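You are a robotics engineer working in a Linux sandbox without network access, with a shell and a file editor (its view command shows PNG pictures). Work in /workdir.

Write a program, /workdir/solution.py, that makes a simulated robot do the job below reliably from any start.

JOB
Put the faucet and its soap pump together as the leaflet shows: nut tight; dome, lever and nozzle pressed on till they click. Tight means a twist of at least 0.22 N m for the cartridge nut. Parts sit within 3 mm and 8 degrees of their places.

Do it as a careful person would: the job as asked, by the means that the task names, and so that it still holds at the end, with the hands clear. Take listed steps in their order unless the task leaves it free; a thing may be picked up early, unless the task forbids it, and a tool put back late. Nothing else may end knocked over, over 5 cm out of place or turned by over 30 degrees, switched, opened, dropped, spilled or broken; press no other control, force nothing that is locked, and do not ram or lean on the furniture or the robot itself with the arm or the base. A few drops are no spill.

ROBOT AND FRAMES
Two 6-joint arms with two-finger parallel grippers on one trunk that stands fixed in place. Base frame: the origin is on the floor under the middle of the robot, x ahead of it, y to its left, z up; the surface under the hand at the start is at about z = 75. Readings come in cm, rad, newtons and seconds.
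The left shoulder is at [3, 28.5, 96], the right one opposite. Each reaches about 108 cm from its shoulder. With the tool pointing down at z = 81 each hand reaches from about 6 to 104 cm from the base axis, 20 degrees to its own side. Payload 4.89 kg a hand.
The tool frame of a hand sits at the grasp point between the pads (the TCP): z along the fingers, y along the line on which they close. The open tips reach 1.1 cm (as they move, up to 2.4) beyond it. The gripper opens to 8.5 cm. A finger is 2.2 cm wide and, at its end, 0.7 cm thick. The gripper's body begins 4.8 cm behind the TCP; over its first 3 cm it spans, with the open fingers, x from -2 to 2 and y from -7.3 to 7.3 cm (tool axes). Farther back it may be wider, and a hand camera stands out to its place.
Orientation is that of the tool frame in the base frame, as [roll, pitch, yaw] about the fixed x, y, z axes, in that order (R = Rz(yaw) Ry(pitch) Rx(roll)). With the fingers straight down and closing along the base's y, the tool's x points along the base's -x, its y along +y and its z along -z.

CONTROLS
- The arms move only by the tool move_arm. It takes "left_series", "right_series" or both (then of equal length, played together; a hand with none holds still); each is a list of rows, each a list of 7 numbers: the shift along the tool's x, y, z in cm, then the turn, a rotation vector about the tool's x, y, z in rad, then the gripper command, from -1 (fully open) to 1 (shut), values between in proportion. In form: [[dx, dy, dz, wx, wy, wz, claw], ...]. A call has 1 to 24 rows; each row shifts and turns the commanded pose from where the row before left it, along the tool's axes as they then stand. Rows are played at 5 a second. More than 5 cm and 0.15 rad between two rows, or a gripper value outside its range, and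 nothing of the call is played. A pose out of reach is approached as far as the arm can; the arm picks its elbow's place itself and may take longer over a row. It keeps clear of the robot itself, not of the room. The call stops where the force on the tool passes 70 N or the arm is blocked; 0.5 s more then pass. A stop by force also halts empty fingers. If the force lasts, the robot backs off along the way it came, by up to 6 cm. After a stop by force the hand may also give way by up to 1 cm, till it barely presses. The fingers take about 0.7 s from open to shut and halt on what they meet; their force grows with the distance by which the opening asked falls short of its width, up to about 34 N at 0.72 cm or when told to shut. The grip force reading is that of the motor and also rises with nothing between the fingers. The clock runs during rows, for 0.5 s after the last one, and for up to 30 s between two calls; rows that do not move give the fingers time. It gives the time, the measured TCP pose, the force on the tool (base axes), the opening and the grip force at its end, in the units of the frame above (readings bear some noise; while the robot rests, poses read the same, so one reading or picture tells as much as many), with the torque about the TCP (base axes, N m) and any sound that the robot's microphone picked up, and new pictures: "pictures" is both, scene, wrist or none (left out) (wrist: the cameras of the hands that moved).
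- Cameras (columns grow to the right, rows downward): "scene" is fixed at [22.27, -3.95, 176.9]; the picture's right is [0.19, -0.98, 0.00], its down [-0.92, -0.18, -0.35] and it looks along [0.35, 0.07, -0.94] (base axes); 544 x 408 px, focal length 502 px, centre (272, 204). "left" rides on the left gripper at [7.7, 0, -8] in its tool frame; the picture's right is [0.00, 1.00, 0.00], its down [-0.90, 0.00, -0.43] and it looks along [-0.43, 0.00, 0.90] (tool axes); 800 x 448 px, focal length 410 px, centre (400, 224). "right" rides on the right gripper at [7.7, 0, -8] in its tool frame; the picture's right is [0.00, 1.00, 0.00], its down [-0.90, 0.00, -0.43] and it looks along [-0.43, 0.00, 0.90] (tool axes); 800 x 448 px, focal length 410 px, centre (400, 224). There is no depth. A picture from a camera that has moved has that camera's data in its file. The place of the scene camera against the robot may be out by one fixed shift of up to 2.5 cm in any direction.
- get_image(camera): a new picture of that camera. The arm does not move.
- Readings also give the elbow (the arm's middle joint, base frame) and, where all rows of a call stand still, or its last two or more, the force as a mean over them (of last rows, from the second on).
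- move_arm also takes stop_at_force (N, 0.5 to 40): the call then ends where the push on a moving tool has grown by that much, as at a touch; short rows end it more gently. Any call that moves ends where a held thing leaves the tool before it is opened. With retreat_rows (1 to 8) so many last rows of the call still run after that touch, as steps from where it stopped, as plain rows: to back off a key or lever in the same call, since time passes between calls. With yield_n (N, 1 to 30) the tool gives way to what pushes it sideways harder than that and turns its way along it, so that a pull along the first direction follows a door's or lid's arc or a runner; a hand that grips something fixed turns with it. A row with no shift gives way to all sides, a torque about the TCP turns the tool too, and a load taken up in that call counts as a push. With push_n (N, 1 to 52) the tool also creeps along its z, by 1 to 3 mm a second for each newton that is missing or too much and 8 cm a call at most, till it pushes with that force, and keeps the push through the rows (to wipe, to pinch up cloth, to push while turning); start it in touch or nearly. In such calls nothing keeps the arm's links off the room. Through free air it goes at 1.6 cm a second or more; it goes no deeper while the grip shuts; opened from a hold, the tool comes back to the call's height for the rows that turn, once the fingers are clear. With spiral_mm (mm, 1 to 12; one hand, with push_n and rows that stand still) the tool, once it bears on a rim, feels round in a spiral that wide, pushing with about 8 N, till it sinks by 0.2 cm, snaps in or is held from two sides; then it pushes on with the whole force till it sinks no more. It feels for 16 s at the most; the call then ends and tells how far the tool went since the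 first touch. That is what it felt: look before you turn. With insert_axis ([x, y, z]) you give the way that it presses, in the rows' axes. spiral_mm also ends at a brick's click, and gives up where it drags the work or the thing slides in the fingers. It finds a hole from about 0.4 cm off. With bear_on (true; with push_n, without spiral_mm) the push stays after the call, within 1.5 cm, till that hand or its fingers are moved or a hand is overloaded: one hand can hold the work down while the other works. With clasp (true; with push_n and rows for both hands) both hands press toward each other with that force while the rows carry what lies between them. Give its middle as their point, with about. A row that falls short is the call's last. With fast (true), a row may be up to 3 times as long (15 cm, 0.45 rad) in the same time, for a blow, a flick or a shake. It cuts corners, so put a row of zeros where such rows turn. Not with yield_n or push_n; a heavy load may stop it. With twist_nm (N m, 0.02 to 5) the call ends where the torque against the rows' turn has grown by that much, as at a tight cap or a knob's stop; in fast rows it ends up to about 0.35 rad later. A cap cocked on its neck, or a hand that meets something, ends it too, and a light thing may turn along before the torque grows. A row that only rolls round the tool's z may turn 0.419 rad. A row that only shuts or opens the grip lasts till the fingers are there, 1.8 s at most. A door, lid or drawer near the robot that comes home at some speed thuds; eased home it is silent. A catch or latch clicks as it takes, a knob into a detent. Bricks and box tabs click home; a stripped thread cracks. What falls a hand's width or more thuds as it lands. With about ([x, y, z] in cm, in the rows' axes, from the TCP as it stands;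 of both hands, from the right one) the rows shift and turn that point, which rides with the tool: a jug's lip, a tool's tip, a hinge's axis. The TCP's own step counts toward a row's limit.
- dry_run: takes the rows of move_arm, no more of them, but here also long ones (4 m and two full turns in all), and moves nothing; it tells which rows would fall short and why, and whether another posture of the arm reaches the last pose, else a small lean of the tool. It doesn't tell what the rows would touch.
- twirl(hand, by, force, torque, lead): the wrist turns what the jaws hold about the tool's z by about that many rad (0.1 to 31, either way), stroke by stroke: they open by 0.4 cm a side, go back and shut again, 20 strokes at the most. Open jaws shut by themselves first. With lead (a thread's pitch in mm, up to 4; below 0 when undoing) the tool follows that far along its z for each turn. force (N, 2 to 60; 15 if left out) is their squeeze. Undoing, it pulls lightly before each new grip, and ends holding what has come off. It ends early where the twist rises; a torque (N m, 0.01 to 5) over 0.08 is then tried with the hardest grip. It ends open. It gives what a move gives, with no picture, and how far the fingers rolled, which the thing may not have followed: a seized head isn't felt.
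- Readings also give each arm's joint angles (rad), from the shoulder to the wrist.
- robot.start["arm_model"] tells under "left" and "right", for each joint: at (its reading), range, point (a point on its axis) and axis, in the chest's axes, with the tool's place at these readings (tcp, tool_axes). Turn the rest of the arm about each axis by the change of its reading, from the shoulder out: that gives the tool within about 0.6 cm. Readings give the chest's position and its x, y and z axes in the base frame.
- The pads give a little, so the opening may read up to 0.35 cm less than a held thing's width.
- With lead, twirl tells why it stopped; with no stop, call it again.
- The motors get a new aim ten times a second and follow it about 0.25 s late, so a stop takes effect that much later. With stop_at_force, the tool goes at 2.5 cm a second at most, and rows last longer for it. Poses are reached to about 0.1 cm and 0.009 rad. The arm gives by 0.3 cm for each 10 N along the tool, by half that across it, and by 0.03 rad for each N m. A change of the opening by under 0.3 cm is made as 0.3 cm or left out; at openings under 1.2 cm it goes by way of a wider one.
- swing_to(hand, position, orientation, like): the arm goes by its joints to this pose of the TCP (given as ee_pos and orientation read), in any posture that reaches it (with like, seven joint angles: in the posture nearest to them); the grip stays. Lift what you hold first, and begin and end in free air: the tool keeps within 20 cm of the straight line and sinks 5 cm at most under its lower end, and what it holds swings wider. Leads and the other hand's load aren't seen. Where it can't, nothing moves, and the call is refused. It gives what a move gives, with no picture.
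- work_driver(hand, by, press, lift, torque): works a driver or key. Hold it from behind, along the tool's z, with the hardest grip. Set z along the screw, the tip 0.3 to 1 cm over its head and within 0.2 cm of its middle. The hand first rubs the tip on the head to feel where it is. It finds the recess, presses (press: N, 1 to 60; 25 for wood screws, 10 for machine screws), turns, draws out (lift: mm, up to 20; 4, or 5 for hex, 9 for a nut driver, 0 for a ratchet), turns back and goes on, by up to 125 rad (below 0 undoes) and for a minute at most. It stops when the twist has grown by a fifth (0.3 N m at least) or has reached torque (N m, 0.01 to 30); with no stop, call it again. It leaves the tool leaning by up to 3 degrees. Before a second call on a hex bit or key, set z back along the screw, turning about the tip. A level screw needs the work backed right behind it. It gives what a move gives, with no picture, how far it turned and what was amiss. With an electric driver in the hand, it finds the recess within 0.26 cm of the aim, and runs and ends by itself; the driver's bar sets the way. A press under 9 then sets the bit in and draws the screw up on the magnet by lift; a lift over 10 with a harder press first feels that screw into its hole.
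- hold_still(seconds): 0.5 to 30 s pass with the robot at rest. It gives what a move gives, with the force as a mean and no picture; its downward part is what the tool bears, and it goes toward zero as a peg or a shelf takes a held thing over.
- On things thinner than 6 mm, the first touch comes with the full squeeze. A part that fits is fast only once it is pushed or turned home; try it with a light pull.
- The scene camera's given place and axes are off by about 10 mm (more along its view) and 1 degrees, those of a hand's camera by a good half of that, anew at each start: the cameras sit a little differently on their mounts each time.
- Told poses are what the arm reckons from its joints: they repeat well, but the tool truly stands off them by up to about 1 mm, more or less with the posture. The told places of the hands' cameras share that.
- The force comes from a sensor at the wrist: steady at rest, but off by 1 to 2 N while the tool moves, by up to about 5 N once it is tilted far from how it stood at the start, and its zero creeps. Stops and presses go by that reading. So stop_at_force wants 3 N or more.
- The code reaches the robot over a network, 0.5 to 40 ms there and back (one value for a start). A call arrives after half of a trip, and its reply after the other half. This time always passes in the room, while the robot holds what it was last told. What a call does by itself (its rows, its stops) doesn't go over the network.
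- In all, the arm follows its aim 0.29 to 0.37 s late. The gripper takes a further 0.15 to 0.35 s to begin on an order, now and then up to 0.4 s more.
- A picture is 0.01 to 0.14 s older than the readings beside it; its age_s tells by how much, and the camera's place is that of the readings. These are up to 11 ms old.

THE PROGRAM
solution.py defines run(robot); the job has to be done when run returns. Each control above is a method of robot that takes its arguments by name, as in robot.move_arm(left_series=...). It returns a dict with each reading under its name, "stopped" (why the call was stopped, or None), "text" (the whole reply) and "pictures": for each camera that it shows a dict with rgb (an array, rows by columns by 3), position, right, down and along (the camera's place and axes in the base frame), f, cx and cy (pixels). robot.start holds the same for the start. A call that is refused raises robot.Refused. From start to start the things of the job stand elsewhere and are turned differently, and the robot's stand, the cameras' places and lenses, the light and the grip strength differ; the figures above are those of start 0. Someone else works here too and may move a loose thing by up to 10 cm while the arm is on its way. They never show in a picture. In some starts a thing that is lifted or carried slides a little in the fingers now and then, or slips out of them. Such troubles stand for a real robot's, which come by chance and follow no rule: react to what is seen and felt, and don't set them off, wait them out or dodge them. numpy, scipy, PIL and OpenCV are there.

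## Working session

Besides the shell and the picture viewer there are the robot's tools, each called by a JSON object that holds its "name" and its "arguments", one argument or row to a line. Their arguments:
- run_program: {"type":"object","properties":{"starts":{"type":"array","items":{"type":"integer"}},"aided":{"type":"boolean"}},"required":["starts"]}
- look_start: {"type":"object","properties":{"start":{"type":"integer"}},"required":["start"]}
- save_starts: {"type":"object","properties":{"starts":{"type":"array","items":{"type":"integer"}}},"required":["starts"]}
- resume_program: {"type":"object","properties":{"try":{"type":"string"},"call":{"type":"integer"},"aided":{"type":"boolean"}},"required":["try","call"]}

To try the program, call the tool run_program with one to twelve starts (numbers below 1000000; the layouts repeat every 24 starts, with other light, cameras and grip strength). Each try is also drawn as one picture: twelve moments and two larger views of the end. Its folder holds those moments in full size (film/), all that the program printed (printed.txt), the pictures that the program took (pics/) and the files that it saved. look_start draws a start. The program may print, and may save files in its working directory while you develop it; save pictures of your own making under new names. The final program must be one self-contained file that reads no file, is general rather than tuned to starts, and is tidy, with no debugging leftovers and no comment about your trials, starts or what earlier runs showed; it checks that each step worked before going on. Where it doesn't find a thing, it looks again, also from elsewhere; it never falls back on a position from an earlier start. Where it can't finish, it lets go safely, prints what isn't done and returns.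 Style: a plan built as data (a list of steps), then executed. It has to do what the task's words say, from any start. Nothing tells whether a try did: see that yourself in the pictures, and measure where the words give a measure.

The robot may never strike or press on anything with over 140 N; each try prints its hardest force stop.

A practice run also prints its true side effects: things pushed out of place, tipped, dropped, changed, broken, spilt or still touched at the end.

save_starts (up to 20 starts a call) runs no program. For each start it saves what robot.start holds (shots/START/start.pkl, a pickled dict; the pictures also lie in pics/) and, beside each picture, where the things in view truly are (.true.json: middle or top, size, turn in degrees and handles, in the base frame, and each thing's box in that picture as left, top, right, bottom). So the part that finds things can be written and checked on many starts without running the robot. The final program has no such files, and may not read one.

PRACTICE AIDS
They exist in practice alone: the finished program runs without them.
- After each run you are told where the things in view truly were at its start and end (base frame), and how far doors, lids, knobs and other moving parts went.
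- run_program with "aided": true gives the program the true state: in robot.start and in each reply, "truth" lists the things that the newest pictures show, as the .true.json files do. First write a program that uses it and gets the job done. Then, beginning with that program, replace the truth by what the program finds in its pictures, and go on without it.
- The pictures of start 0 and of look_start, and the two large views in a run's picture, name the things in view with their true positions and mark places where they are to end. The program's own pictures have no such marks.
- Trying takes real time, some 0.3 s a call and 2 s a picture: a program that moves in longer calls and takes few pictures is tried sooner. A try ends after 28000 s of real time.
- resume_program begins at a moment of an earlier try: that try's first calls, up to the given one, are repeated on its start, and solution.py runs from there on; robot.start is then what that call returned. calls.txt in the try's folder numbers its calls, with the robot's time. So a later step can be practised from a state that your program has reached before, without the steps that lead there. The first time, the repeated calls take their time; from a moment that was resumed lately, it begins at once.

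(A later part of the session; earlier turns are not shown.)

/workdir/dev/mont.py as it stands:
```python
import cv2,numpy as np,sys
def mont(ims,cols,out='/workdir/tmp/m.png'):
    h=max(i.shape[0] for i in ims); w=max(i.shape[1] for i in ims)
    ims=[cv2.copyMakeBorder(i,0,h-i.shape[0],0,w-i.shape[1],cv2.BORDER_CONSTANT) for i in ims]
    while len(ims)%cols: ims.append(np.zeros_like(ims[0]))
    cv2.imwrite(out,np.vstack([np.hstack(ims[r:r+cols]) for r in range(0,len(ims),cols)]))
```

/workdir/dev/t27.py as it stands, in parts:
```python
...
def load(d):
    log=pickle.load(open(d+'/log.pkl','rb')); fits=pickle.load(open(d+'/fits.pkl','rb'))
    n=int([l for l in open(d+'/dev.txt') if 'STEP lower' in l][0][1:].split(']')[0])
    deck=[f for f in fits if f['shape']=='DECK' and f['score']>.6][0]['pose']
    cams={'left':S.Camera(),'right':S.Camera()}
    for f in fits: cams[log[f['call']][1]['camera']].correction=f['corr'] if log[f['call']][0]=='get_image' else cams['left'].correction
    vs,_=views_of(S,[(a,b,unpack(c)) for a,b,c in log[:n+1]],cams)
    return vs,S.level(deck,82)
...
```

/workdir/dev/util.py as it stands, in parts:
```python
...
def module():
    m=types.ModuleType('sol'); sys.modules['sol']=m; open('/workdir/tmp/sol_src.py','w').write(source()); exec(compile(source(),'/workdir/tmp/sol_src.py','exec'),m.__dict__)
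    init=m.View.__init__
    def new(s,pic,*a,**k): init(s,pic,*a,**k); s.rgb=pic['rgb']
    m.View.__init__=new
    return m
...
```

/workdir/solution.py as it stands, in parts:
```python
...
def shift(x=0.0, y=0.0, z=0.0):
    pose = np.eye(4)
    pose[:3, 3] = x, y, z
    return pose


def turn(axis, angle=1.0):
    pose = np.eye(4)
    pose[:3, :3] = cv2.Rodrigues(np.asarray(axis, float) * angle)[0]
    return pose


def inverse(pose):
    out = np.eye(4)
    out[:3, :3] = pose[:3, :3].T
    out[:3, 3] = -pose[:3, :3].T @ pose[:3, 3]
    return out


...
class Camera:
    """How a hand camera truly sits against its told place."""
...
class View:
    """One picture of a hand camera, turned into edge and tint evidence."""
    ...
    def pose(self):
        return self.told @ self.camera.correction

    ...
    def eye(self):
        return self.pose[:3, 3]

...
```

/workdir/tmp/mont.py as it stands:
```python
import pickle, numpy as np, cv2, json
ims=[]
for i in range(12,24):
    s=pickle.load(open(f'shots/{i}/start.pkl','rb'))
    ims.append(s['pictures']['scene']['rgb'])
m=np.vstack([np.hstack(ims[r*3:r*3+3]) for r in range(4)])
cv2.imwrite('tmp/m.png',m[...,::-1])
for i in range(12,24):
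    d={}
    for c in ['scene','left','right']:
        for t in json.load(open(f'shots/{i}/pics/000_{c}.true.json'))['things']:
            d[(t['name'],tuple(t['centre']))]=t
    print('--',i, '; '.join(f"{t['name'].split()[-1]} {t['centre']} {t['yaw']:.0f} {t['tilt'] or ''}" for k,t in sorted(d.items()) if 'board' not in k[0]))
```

View /workdir/runs/034_start1015/film.png

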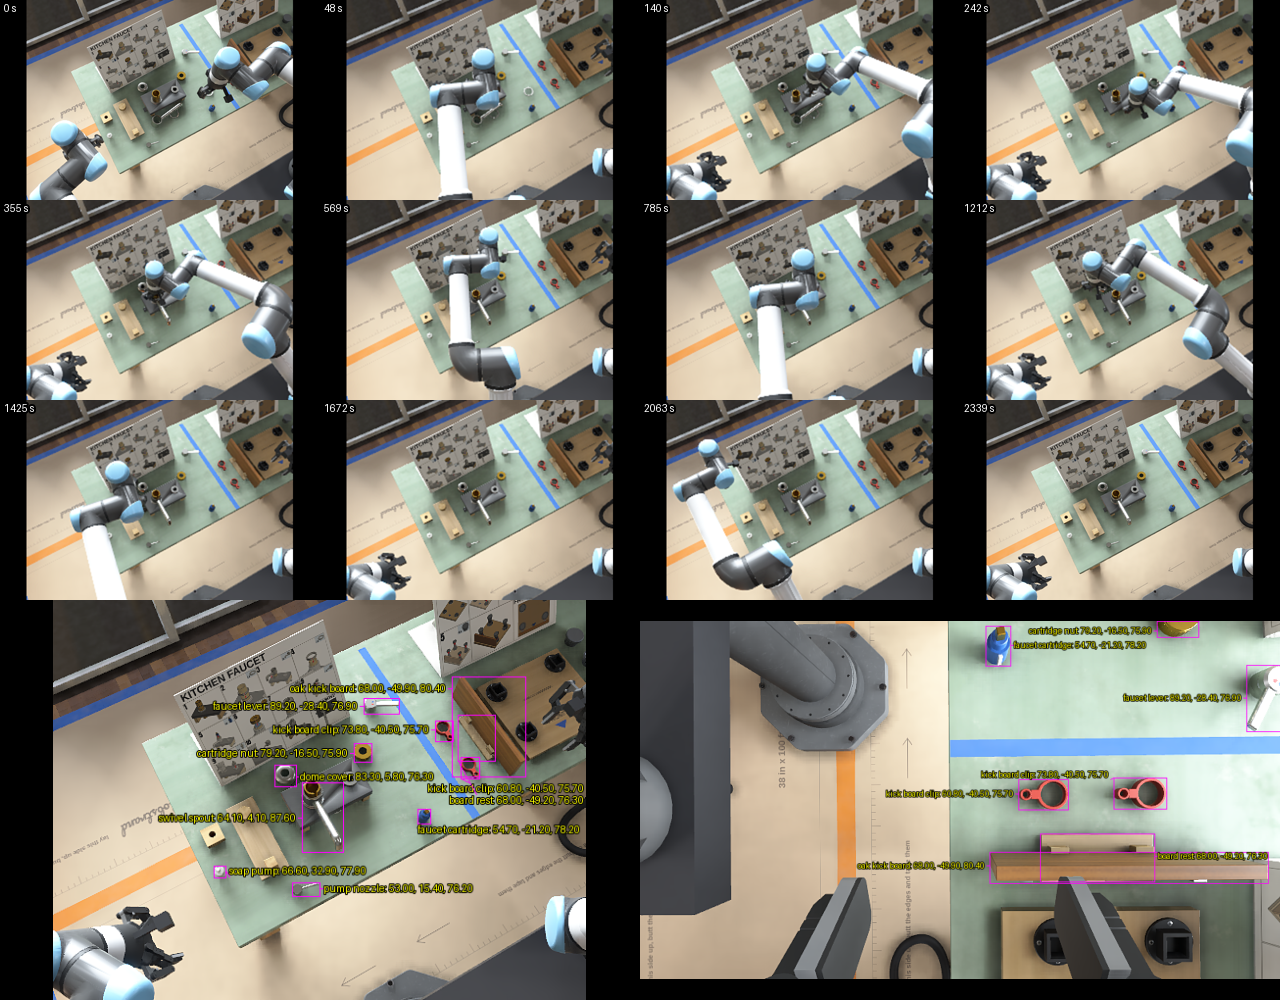

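```bash
cd /workdir; cat > dev/sheet.py <<'E'
import sys,glob,cv2,numpy as np
d=sys.argv[1]; ims=[]
for n in sys.argv[2:]:
    f=glob.glob(f'/workdir/runs/{d}/pics/{int(n):03d}_*.png')[0]; im=cv2.resize(cv2.imread(f)[::-1,::-1],(480,269),interpolation=cv2.INTER_AREA)
    cv2.putText(im,n,(5,22),0,.7,(0,255,255),2); ims.append(im)
while len(ims)%3: ims.append(0*ims[0])
cv2.imwrite('/workdir/tmp/m.png',np.vstack([np.hstack(ims[i:i+3]) for i in range(0,len(ims),3)]))
E
python dev/sheet.py 034_start1015 58 62 69 76 79 83 89 97 99 102 106 108
```

```text
(no output)
```

View /workdir/tmp/m.png

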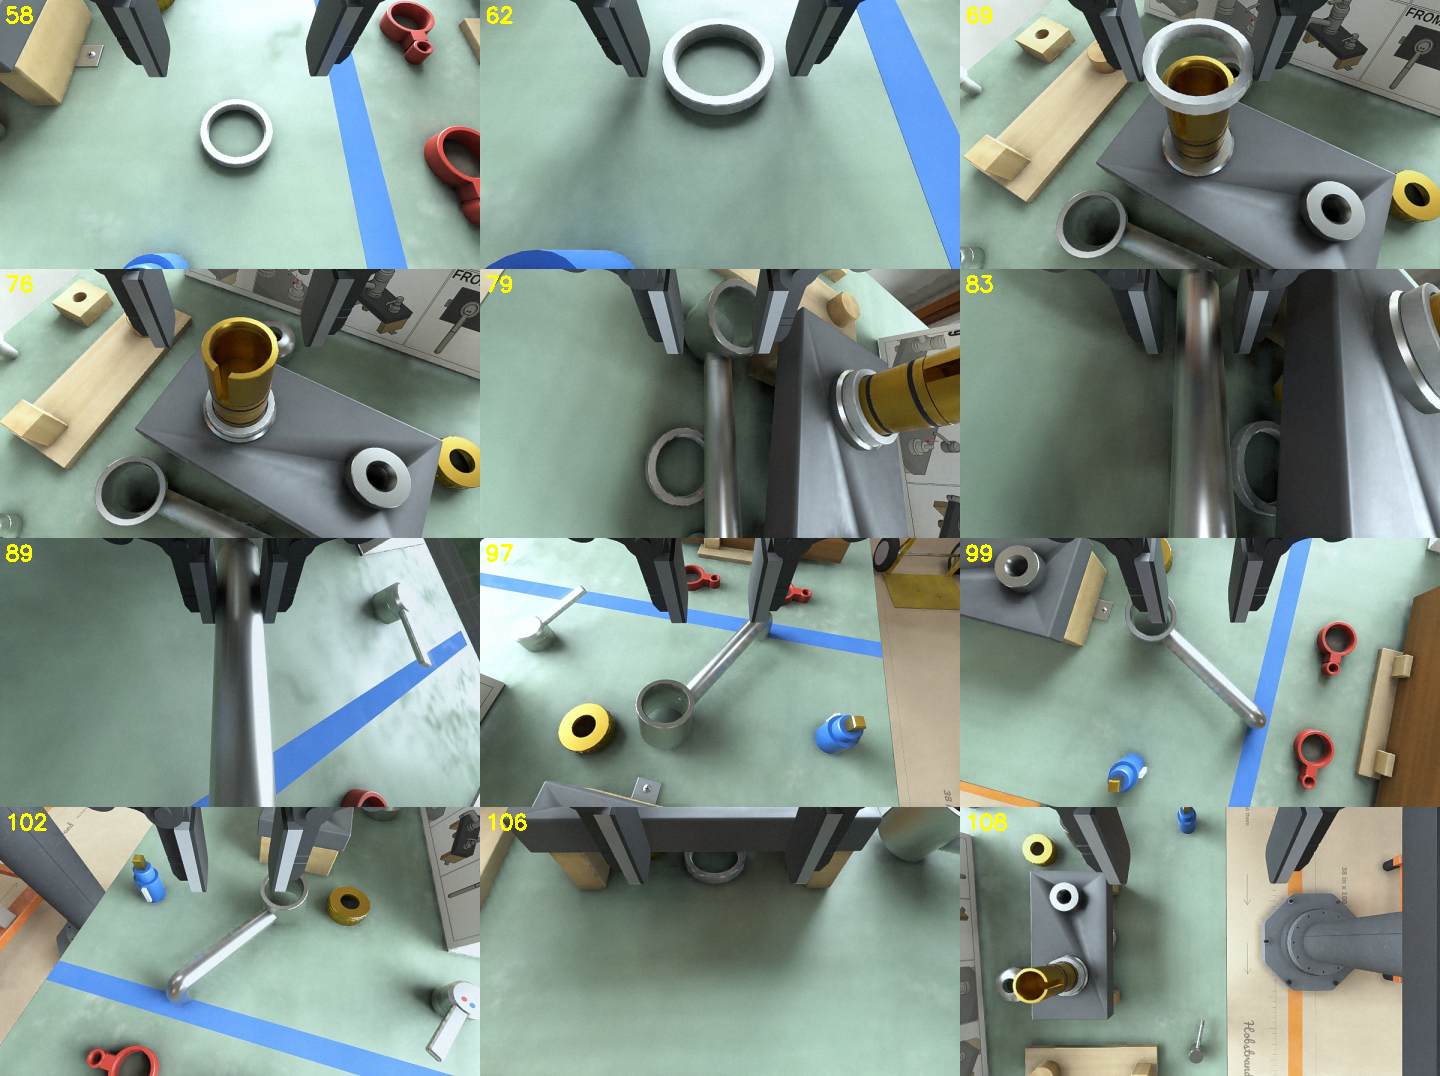

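```bash
cd /workdir; sed -n '/^# Each part has/,/^LOOSE/p' solution.py | grep -n "DECK\b\|DECK_FEET\|^RING\|^ring\|DECK_TOP" -A3 | cut -c1-150 | head -60; cat > dev/t31.py <<'E'
from util import *
S=module()
d='/workdir/runs/034_start1015/pics/'
def view(n):
    f=glob.glob(d+f'{n:03d}_*.png')[0]; p=json.load(open(f[:-3]+'json')); p['rgb']=cv2.imread(f)[...,::-1]
    told=S.shift(*p['position']); told[:3,:3]=S.Rotation.from_matrix(np.c_[p['right'],p['down'],p['along']]).as_matrix()
    tool=told@S.inverse(S.shift(7.7,0,-8)@S.turn(S.Y,-0.445)@S.turn(S.Z,np.pi/2))
    return S.View(p,S.Camera(),tool,6.0)
def ray(v,px,z):
    dirn=v.pose[:3,:3]@np.r_[(np.array(px)-v.centre)/v.focal,1]; return v.eye+dirn*(z-v.eye[2])/dirn[2]
def full(x,y): return (799-x*800/480,447-y*448/269)
for n,(x,y) in {79:(680-480,466-269),83:(1272-960,466-269),106:(715-480,860-807)}.items():
    v=view(n); print(n,'ring at',ray(v,full(x,y),75.8),'tcp',v.tool[:3,3],'axis',v.tool[:3,2])
E
cd dev; python t31.py; cd ..; python dev/sheet.py 034_start1015 110 112 115 117 121 123 125 129 131 133 136 140
```

```text
4:DECK_TOP = TABLE + 7.0
5-PUMP_SEAT = 11.0
6-SPOUT_SEAT = shift(z=1.62)
7-NOZZLE_SEAT = shift(0, PUMP_SEAT, 2.65)
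--
15:DECK = Shape([Block((-5.42, 5.42), (-6.45, 14.87), (-2.55, 0), tint=PLAIN),
16-              Round(0, 0.58, 2.89, tint=PLAIN),
17-              Round(0.58, 4.6, 1.95, rims="", tint=BRASS),
18-              Round(4.6, 8.2, 1.95, bore=1.6, rims="h", tint=BRASS),
--
20:DECK_FEET = Shape([Block((-5, 5), (-6.0, -3.9), (-7, -2.5)), Block((-5, 5), (12.4, 14.5), (-7, -2.5)),
21-                   Block((-1, 1), (-8.1, -6.0), (-7, -6.6)), Block((-1, 1), (14.5, 16.6), (-7, -6.6))], step=1.0)
22:RING = Shape([Round(0, 0.8, 2.57, bore=2.07, tint=PLAIN)])
23-SPOUT_PATH = [(2.2, 0, 1.72), (14.3, 0, 6.8), (15.2, 0, 6.85), (15.8, 0, 6.3), (16.0, 0, 5.3), (16.0, 0, 3.6)]
24-SPOUT = Shape([Round(0, 4.5, 2.57, bore=2.1, tint=PLAIN)] + pipe(SPOUT_PATH, 0.97, PLAIN), step=0.3)
25-CARTRIDGE = Shape([Round(0, 3.6, 1.47, tint=BLUE), Round(3.6, 4.95, 1.1, tint=BLUE),
--
114:ring = Kind("bearing ring", RING, False, (Grip(shift(z=0.4), 5.15, 0.26),))
115-dome = Kind("dome", DOME, False, (Grip(shift(z=1.1), 5.7, 0.7),))
116-lever = Kind("lever", LEVER, True, (Grip(shift(z=1.3), 3.8, 0.8), Grip(HANDLE @ shift(z=3.9), 1.3, 0.5, 2),
117-                                    Grip(HANDLE @ shift(z=3.9) @ turn(Z, np.pi / 2), 0.4, 0.5, 2)))
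79 ring at [61.3  -1.79 75.8 ] tcp [58.44  3.32 84.68] axis [ 0.51 -0.05 -0.86]
83 ring at [69.62 -1.3  75.8 ] tcp [61.95  2.93 78.76] axis [ 0.51 -0.04 -0.86]
106 ring at [69.99 -1.64 75.8 ] tcp [62.02 -2.1  84.22] axis [-0.  0. -1.]
```

View /workdir/tmp/m.png

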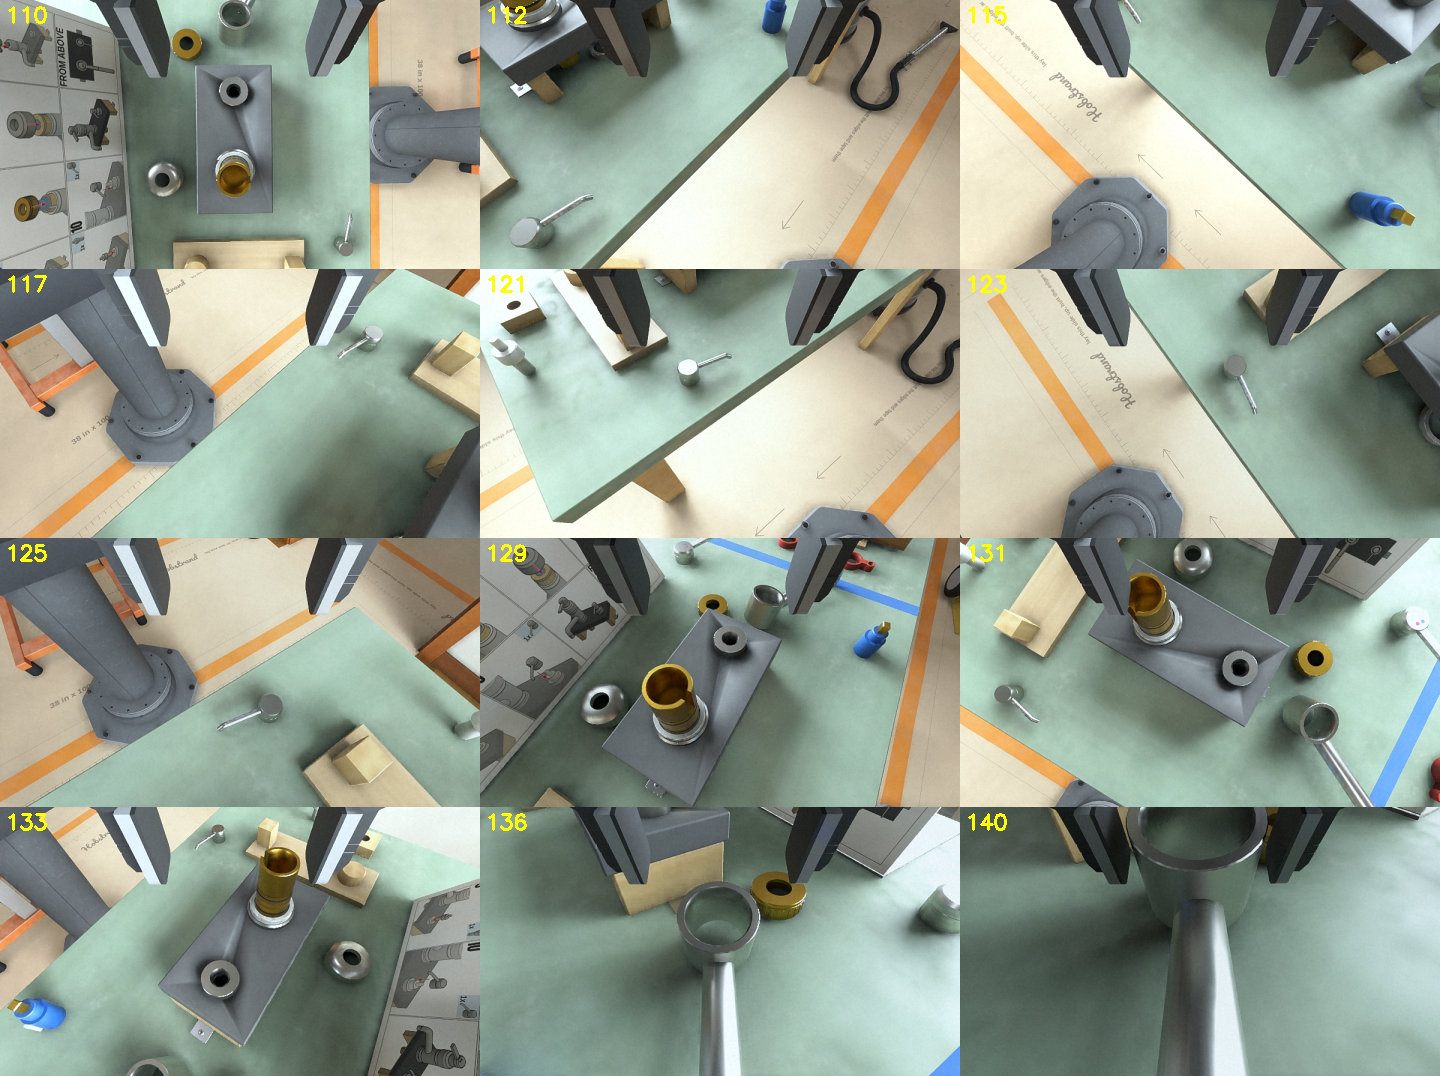

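```bash
cd /workdir
mkdir -p dev/bak035; cp dev/p[0-9]_*.py dev/bak035/; sed -n '/^FULL_OPENING/,/^LOOSE/p' dev/p2_models.py | cut -c1-140; sed -n '/def level_edges/,/^def /p' dev/p3_vision.py; grep -n "^def fit" -A42 dev/p3_vision.py; python - <<'E'
import cv2,numpy as np
a=cv2.imread('runs/034_start1015/pics/106_right.png')[::-1,::-1][40:190,100:700]
cv2.imwrite('tmp/m.png',cv2.resize(np.clip(a*1.8,0,255).astype(np.uint8),None,fx=2,fy=2,interpolation=cv2.INTER_CUBIC))
E
```

```text
FULL_OPENING = 8.53


def disc(radius, z, x=0.0, y=0.0):
    return Round(z - 0.01, z, radius, frame=shift(x, y), rims="h")


DECK = Shape([Block((-5.42, 5.42), (-6.45, 14.87), (-2.55, 0), tint=PLAIN),
              Round(0, 0.58, 2.89, tint=PLAIN),
              Round(0.58, 4.6, 1.95, rims="", tint=BRASS),
              Round(4.6, 8.2, 1.95, bore=1.6, rims="h", tint=BRASS),
              Round(0, 1.18, 1.98, bore=1.0, frame=shift(y=PUMP_SEAT), tint=PLAIN)], step=0.35)
DECK_FEET = Shape([Block((-5, 5), (-6.0, -3.9), (-7, -2.5)), Block((-5, 5), (12.4, 14.5), (-7, -2.5)),
                   Block((-1, 1), (-8.1, -6.0), (-7, -6.6)), Block((-1, 1), (14.5, 16.6), (-7, -6.6))], step=1.0)
RING = Shape([Round(0, 0.8, 2.57, bore=2.07, tint=PLAIN)])
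SPOUT_PATH = [(2.2, 0, 1.72), (14.3, 0, 6.8), (15.2, 0, 6.85), (15.8, 0, 6.3), (16.0, 0, 5.3), (16.0, 0, 3.6)]
SPOUT = Shape([Round(0, 4.5, 2.57, bore=2.1, tint=PLAIN)] + pipe(SPOUT_PATH, 0.97, PLAIN), step=0.3)
CARTRIDGE = Shape([Round(0, 3.6, 1.47, tint=BLUE), Round(3.6, 4.95, 1.1, tint=BLUE),
                   Block((-0.48, 0.48), (-0.48, 0.48), (4.95, 6.48), tint=BRASS),
                   Block((1.3, 1.83), (-0.27, 0.27), (0.8, 3.1), tint=PLAIN)], step=0.15)
NUT = Shape([Round(0, 1.45, 2.42, bore=2.05, rims="l", tint=BRASS),
             Round(1.45, 1.8, 2.42, bore=1.15, rims="h", tint=BRASS)])
DOME = Shape([Round(0, 1.83, 2.84, bore=2.5, tint=PLAIN), Round(1.83, 2.35, 2.84, 2.6, bore=2.0, rims="", tint=PLAIN),
              Round(2.35, 2.7, 2.6, 1.95, bore=1.17, rims="", tint=PLAIN)], marks=[disc(1.17, 2.7)])
LEVER = Shape([Round(0, 1.55, 1.87, tint=PLAIN), Round(1.55, 2.37, 1.9, rims="h", tint=PLAIN),
               Round(2.37, 2.7, 1.9, 1.6, rims="h", tint=PLAIN),
               Block((1.5, 8.15), (-0.65, 0.65), (-0.25, 0.15), frame=shift(z=2.05) @ turn(Y, -0.21), tint=PLAIN)],
              marks=[disc(0.25, 2.7, 0.6, 0.4), disc(0.25, 2.7, 0.6, -0.4)], step=0.2)
PUMP = Shape([Round(0, 3.0, 0.7, tint=PLAIN), Round(3.0, 4.36, 1.3, tint=PLAIN), Round(4.36, 5.84, 0.45, tint=PLAIN)],
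             step=0.15)
NOZZLE = Shape([Round(0, 1.4, 1.23, tint=PLAIN), Round(1.4, 2.25, 1.27, rims="", tint=PLAIN),
                Round(2.25, 2.4, 1.27, 1.11, rims="h", tint=PLAIN)]
               + pipe([(1.1, 0, 1.85), (5.05, 0, 1.85), (5.6, 0, 1.25)], 0.26, PLAIN), step=0.15)
SPOUT_REST = Shape([Block((-11, 11), (-4, 4), (0, 1.2), tint=WOOD),
                    Round(1.2, 3.2, 1.87, frame=shift(-7.05), tint=WOOD),
                    Block((7.6, 10.15), (-1.38, 1.38), (1.2, 4.9), tint=WOOD)], step=0.5)
PUMP_BLOCK = Shape([Block((-2.5, 2.5), (-2.5, 2.5), (0, 2), tint=WOOD)], marks=[disc(0.85, 2.01)], step=0.35)
LEAFLET = Shape([Block((-0.4, 0), (-21, 21), (0, 30.4), frame=turn(Y, -0.52), tint=PLAIN)], step=1.0)
LEAFLET_FOOT = Shape([Block((-0.4, 0), (-21, 21), (0, 6), frame=turn(Y, -0.52), tint=PLAIN)], step=1.0)
LEAFLET_STAND = Shape([Block((-3.5, 0), (-21, 21), (0, 30.4), frame=turn(Y, -0.52)),
                       Block((-19.3, -6.5), (-21, 21), (0, 11)), Block((-18, -12.5), (-21, 21), (11, 22))], step=1.5)


def tip_reach(opening):
    """How far the fingertips stand beyond the TCP."""
    return np.sqrt(5.75 ** 2 - (opening / 2 - 0.55) ** 2) - 3.3


def finger_solids(opening):
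    inner, tip = opening / 2, tip_reach(opening)
    return [Block((-half, half), (side * inner, side * (inner + thick)), (tip - back, tip - front))
            for side in (-1, 1)
            for half, thick, back, front in ((1.1, 0.75, 3.8, 0), (0.8, 1.45, 4, 0.9), (1.5, 2.7, 6.2, 3.8))]


@functools.lru_cache(maxsize=None)
def fingers(opening):
    return Shape(finger_solids(opening), step=2.0)


@functools.lru_cache(maxsize=None)
def hand_skin(opening):
    """Points on the outside of the gripper, its camera and its mount, in the tool frame."""
    span = max(6.4, opening / 2 + 3)
    body = [Block((-2, 2), (-span, span), (-9.7, -4.8)), Round(-19, -9.5, 3.9),
            Block((-4.9, -2), (-1.7, 1.7), (-11.5, -7.6)), Block((4, 9.4), (-2.2, 2.2), (-12, -7.3))]
    return np.vstack([solid.skin(0.75) for solid in finger_solids(opening)] + [solid.skin(1.6) for solid in body])


@dataclass(frozen=True, eq=False)
class Grip:
    """A stretch of a part, along the z axis of the frame, that the pads may close on."""
    frame: np.ndarray
    width: float
    reach: float            # how far the fingertips go beyond the frame's origin
    sides: int = 0          # how many flats it has, one facing the frame's y axis; 0 if it is round


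@dataclass(frozen=True, eq=False)
class Kind:
    """A kind of loose thing. It is fitted by its first grip; the others serve to move and right it."""
    name: str
    shape: Shape
    keyed: bool = False     # whether it has a front
    grips: tuple = ()
    slant: float = 0.53     # how far the fingers may slant against its axis while it is fitted
    sag: float = 0.0        # how far it may slide down between the pads and still be held
    rests: tuple = (shift(z=TABLE),)
    slack: tuple = (0.5, 0.5, 0.08, 0.01, 0.01, 0.2)


SPOUT_RESTS = (*(shift(z=TABLE + z) @ turn(Y, dip) for dip, z in ((0, 1.2), (0.18, 0.45), (0.26, 0.66), (0.33, 2.0))),
               *(shift(z=TABLE + 2.5) @ turn(Y, 0.085) @ turn(X, roll) for roll in (np.pi / 2, -np.pi / 2)))
TUBE = shift(*SPOUT_PATH[0]) @ turn(Y, 1.173)
HANDLE = shift(z=2.0) @ turn(Y, np.pi / 2 - 0.21)

spout_rest = Kind("spout rest", SPOUT_REST, keyed=True)
pump_block = Kind("pump block", PUMP_BLOCK, keyed=True)
spout = Kind("spout", SPOUT, True,
             (Grip(shift(z=2.9), 5.15, 1.6, 12),
              *(Grip(TUBE @ shift(z=along), 1.95, 0.8) for along in (3.8, 6.5, 9.5))),
             sag=2.5, rests=SPOUT_RESTS, slack=(0.7, 0.7, 0.5, 0.1, 0.1, 0.1))
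nut = Kind("cartridge nut", NUT, False, (Grip(shift(z=0.9), 4.85, 0.58),), slant=0.1)
cartridge = Kind("cartridge", CARTRIDGE, True,
                 (Grip(shift(z=4.3), 2.2, 0.45), Grip(shift(z=2.4), 2.95, 0.6), Grip(shift(z=4.65), 2.2, 0.3)),
                 slant=0.3)
ring = Kind("bearing ring", RING, False, (Grip(shift(z=0.4), 5.15, 0.26),))
dome = Kind("dome", DOME, False, (Grip(shift(z=1.1), 5.7, 0.7),))
lever = Kind("lever", LEVER, True, (Grip(shift(z=1.3), 3.8, 0.8), Grip(HANDLE @ shift(z=3.9), 1.3, 0.5, 2),
                                    Grip(HANDLE @ shift(z=3.9) @ turn(Z, np.pi / 2), 0.4, 0.5, 2)))
pump = Kind("soap pump", PUMP, False, (Grip(shift(z=3.7), 2.6, 0.45),), slant=1.06)
nozzle = Kind("nozzle", NOZZLE, True,
              (Grip(shift(z=1.2), 2.55, 0.8), Grip(shift(2.9, 0, 1.85) @ turn(Y, np.pi / 2), 0.52, 0.45)))
LOOSE = (spout_rest, pump_block, spout, nut, cartridge, ring, ring, dome, lever, pump, nozzle)
    def level_edges(self):
        """For each direction bin, how near each pixel is to a level edge that runs that way."""
        pose = self.pose
        spot = pose[:3, 3] + pose[:3, 2] * (pose[2, 3] - TABLE) / max(-pose[2, 2], 0.3)
        size = 2 * max(1, round(0.1 * self.focal / norm(spot - pose[:3, 3]))) + 1
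        maps = []
        for angle in np.arange(BINS) * np.pi / BINS:
            dx, dy = self.project(spot + turn(Z, angle)[:3, 0]) - self.project(spot)
            strength = edge_strength(self.tensor, *np.float32([-dy, dx] / np.hypot(dx, dy)))
            maps.append(cv2.dilate((255 * saturate(0.7 * strength)).astype(np.uint8), np.ones((size, size), np.uint8)))
        return np.dstack(maps)


def fit(thing, views, slack, widths, screens=(), axes=None, camera=None):
156:def fit(thing, views, slack, widths, screens=(), axes=None, camera=None):
157-    """The thing moved till its edges lie on those in the views.
158-
159-    slack is how far it may shift along and turn about the axes (of the base, by default); widths are
160-    the search ranges in pixels, one for each round. A given camera is calibrated along the way.
161-    """
162-    pivot = shift(*thing.middle) if axes is None else axes
163-    stiffness = 1 / np.r_[slack, [1.0] * 3, [0.02] * 3] ** 2
164-    twist, moved = np.zeros(6), thing
165-    for round_, width in enumerate(widths):
166-        if round_ % 3 == 0:
167-            outlines = [view.outline(moved, screens) for view in views]
168-        state = np.r_[twist, np.zeros(6) if camera is None else to_twist(camera.correction)]
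169-        hessian, pull = np.diag(stiffness), -stiffness * state
170-        for view, (points, directions) in zip(views, outlines):
171-            if len(points) == 0:
172-                continue
173-            points = carry(moved.pose, points)
174-            normals, offsets, trust = view.match(points, directions @ moved.pose[:3, :3].T, width)
175-            local = carry(inverse(view.pose), points)
176-            slope = np.c_[normals, -np.sum(normals * local[:, :2], axis=1) / local[:, 2]] * view.focal / local[:, 2:]
177-            slope_at_pivot = slope @ view.pose[:3, :3].T @ pivot[:3, :3]
178-            jacobian = np.c_[slope_at_pivot, np.cross(carry(inverse(pivot), points) - twist[:3], slope_at_pivot),
179-                             np.c_[slope, np.cross(local, slope)] * -float(view.camera is camera)]
180-            weighted = jacobian.T * (trust / (trust + 0.3) / (3 * max(width, 1)) ** 2)
181-            hessian, pull = hessian + weighted @ jacobian, pull + weighted @ offsets
182-        step = np.linalg.solve(hessian, pull)
183-        twist = np.r_[twist[:3] + step[:3], rotvec(turn(step[3:6]) @ turn(twist[3:]))]
184-        moved = Thing(thing.shape, pivot @ from_twist(twist) @ inverse(pivot) @ thing.pose)
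185-        if camera is not None:
186-            camera.correction = camera.correction @ from_twist(step[6:])
187-    moved.score = support(moved, views, screens)
188-    return moved
189-
190-
191-def support(thing, views, screens=(), rivals=()):
192-    """How well the views show the thing's edges and tints, from 0 to 1; edges that the rivals explain do not count."""
193-    edges, tints = [], []
194-    for view in views:
195-        points, directions = view.outline(thing, screens)
196-        for rival in rivals:
197-            theirs = carry(rival.pose, rival.shape.edges(carry(inverse(rival.pose), view.eye), 0.08)[0])
198-            apart = cKDTree(view.project(theirs[view.shows(theirs, set(rivals) - {rival})])).query(
```

View /workdir/tmp/m.png

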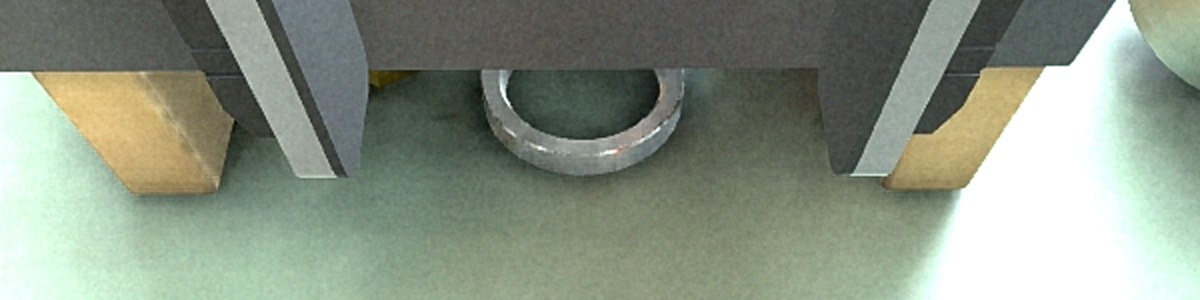

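```bash
cd /workdir && md5sum solution.py dev/final_035.py && wc -l dev/p*.py && ls runs | tail -15
```

```text
1d50f9e5290ef28f6028cffa4b4e00f9  solution.py
1d50f9e5290ef28f6028cffa4b4e00f9  dev/final_035.py
   242 dev/p1_geom.py
   137 dev/p2_models.py
   314 dev/p3_vision.py
   201 dev/p4_arm.py
   207 dev/p5_bench.py
   272 dev/p6_planner.py
   155 dev/p7_scout.py
   453 dev/p8_fitter.py
    51 dev/p9_plan.py
  2032 total
033_start85
033_start86
033_start87
034_start1010
034_start1012
034_start1015
034_start1017
034_start1018
034_start1024
035_start1025
035_start1026
035_start1027
035_start1028
035_start1029
035_start1030
```

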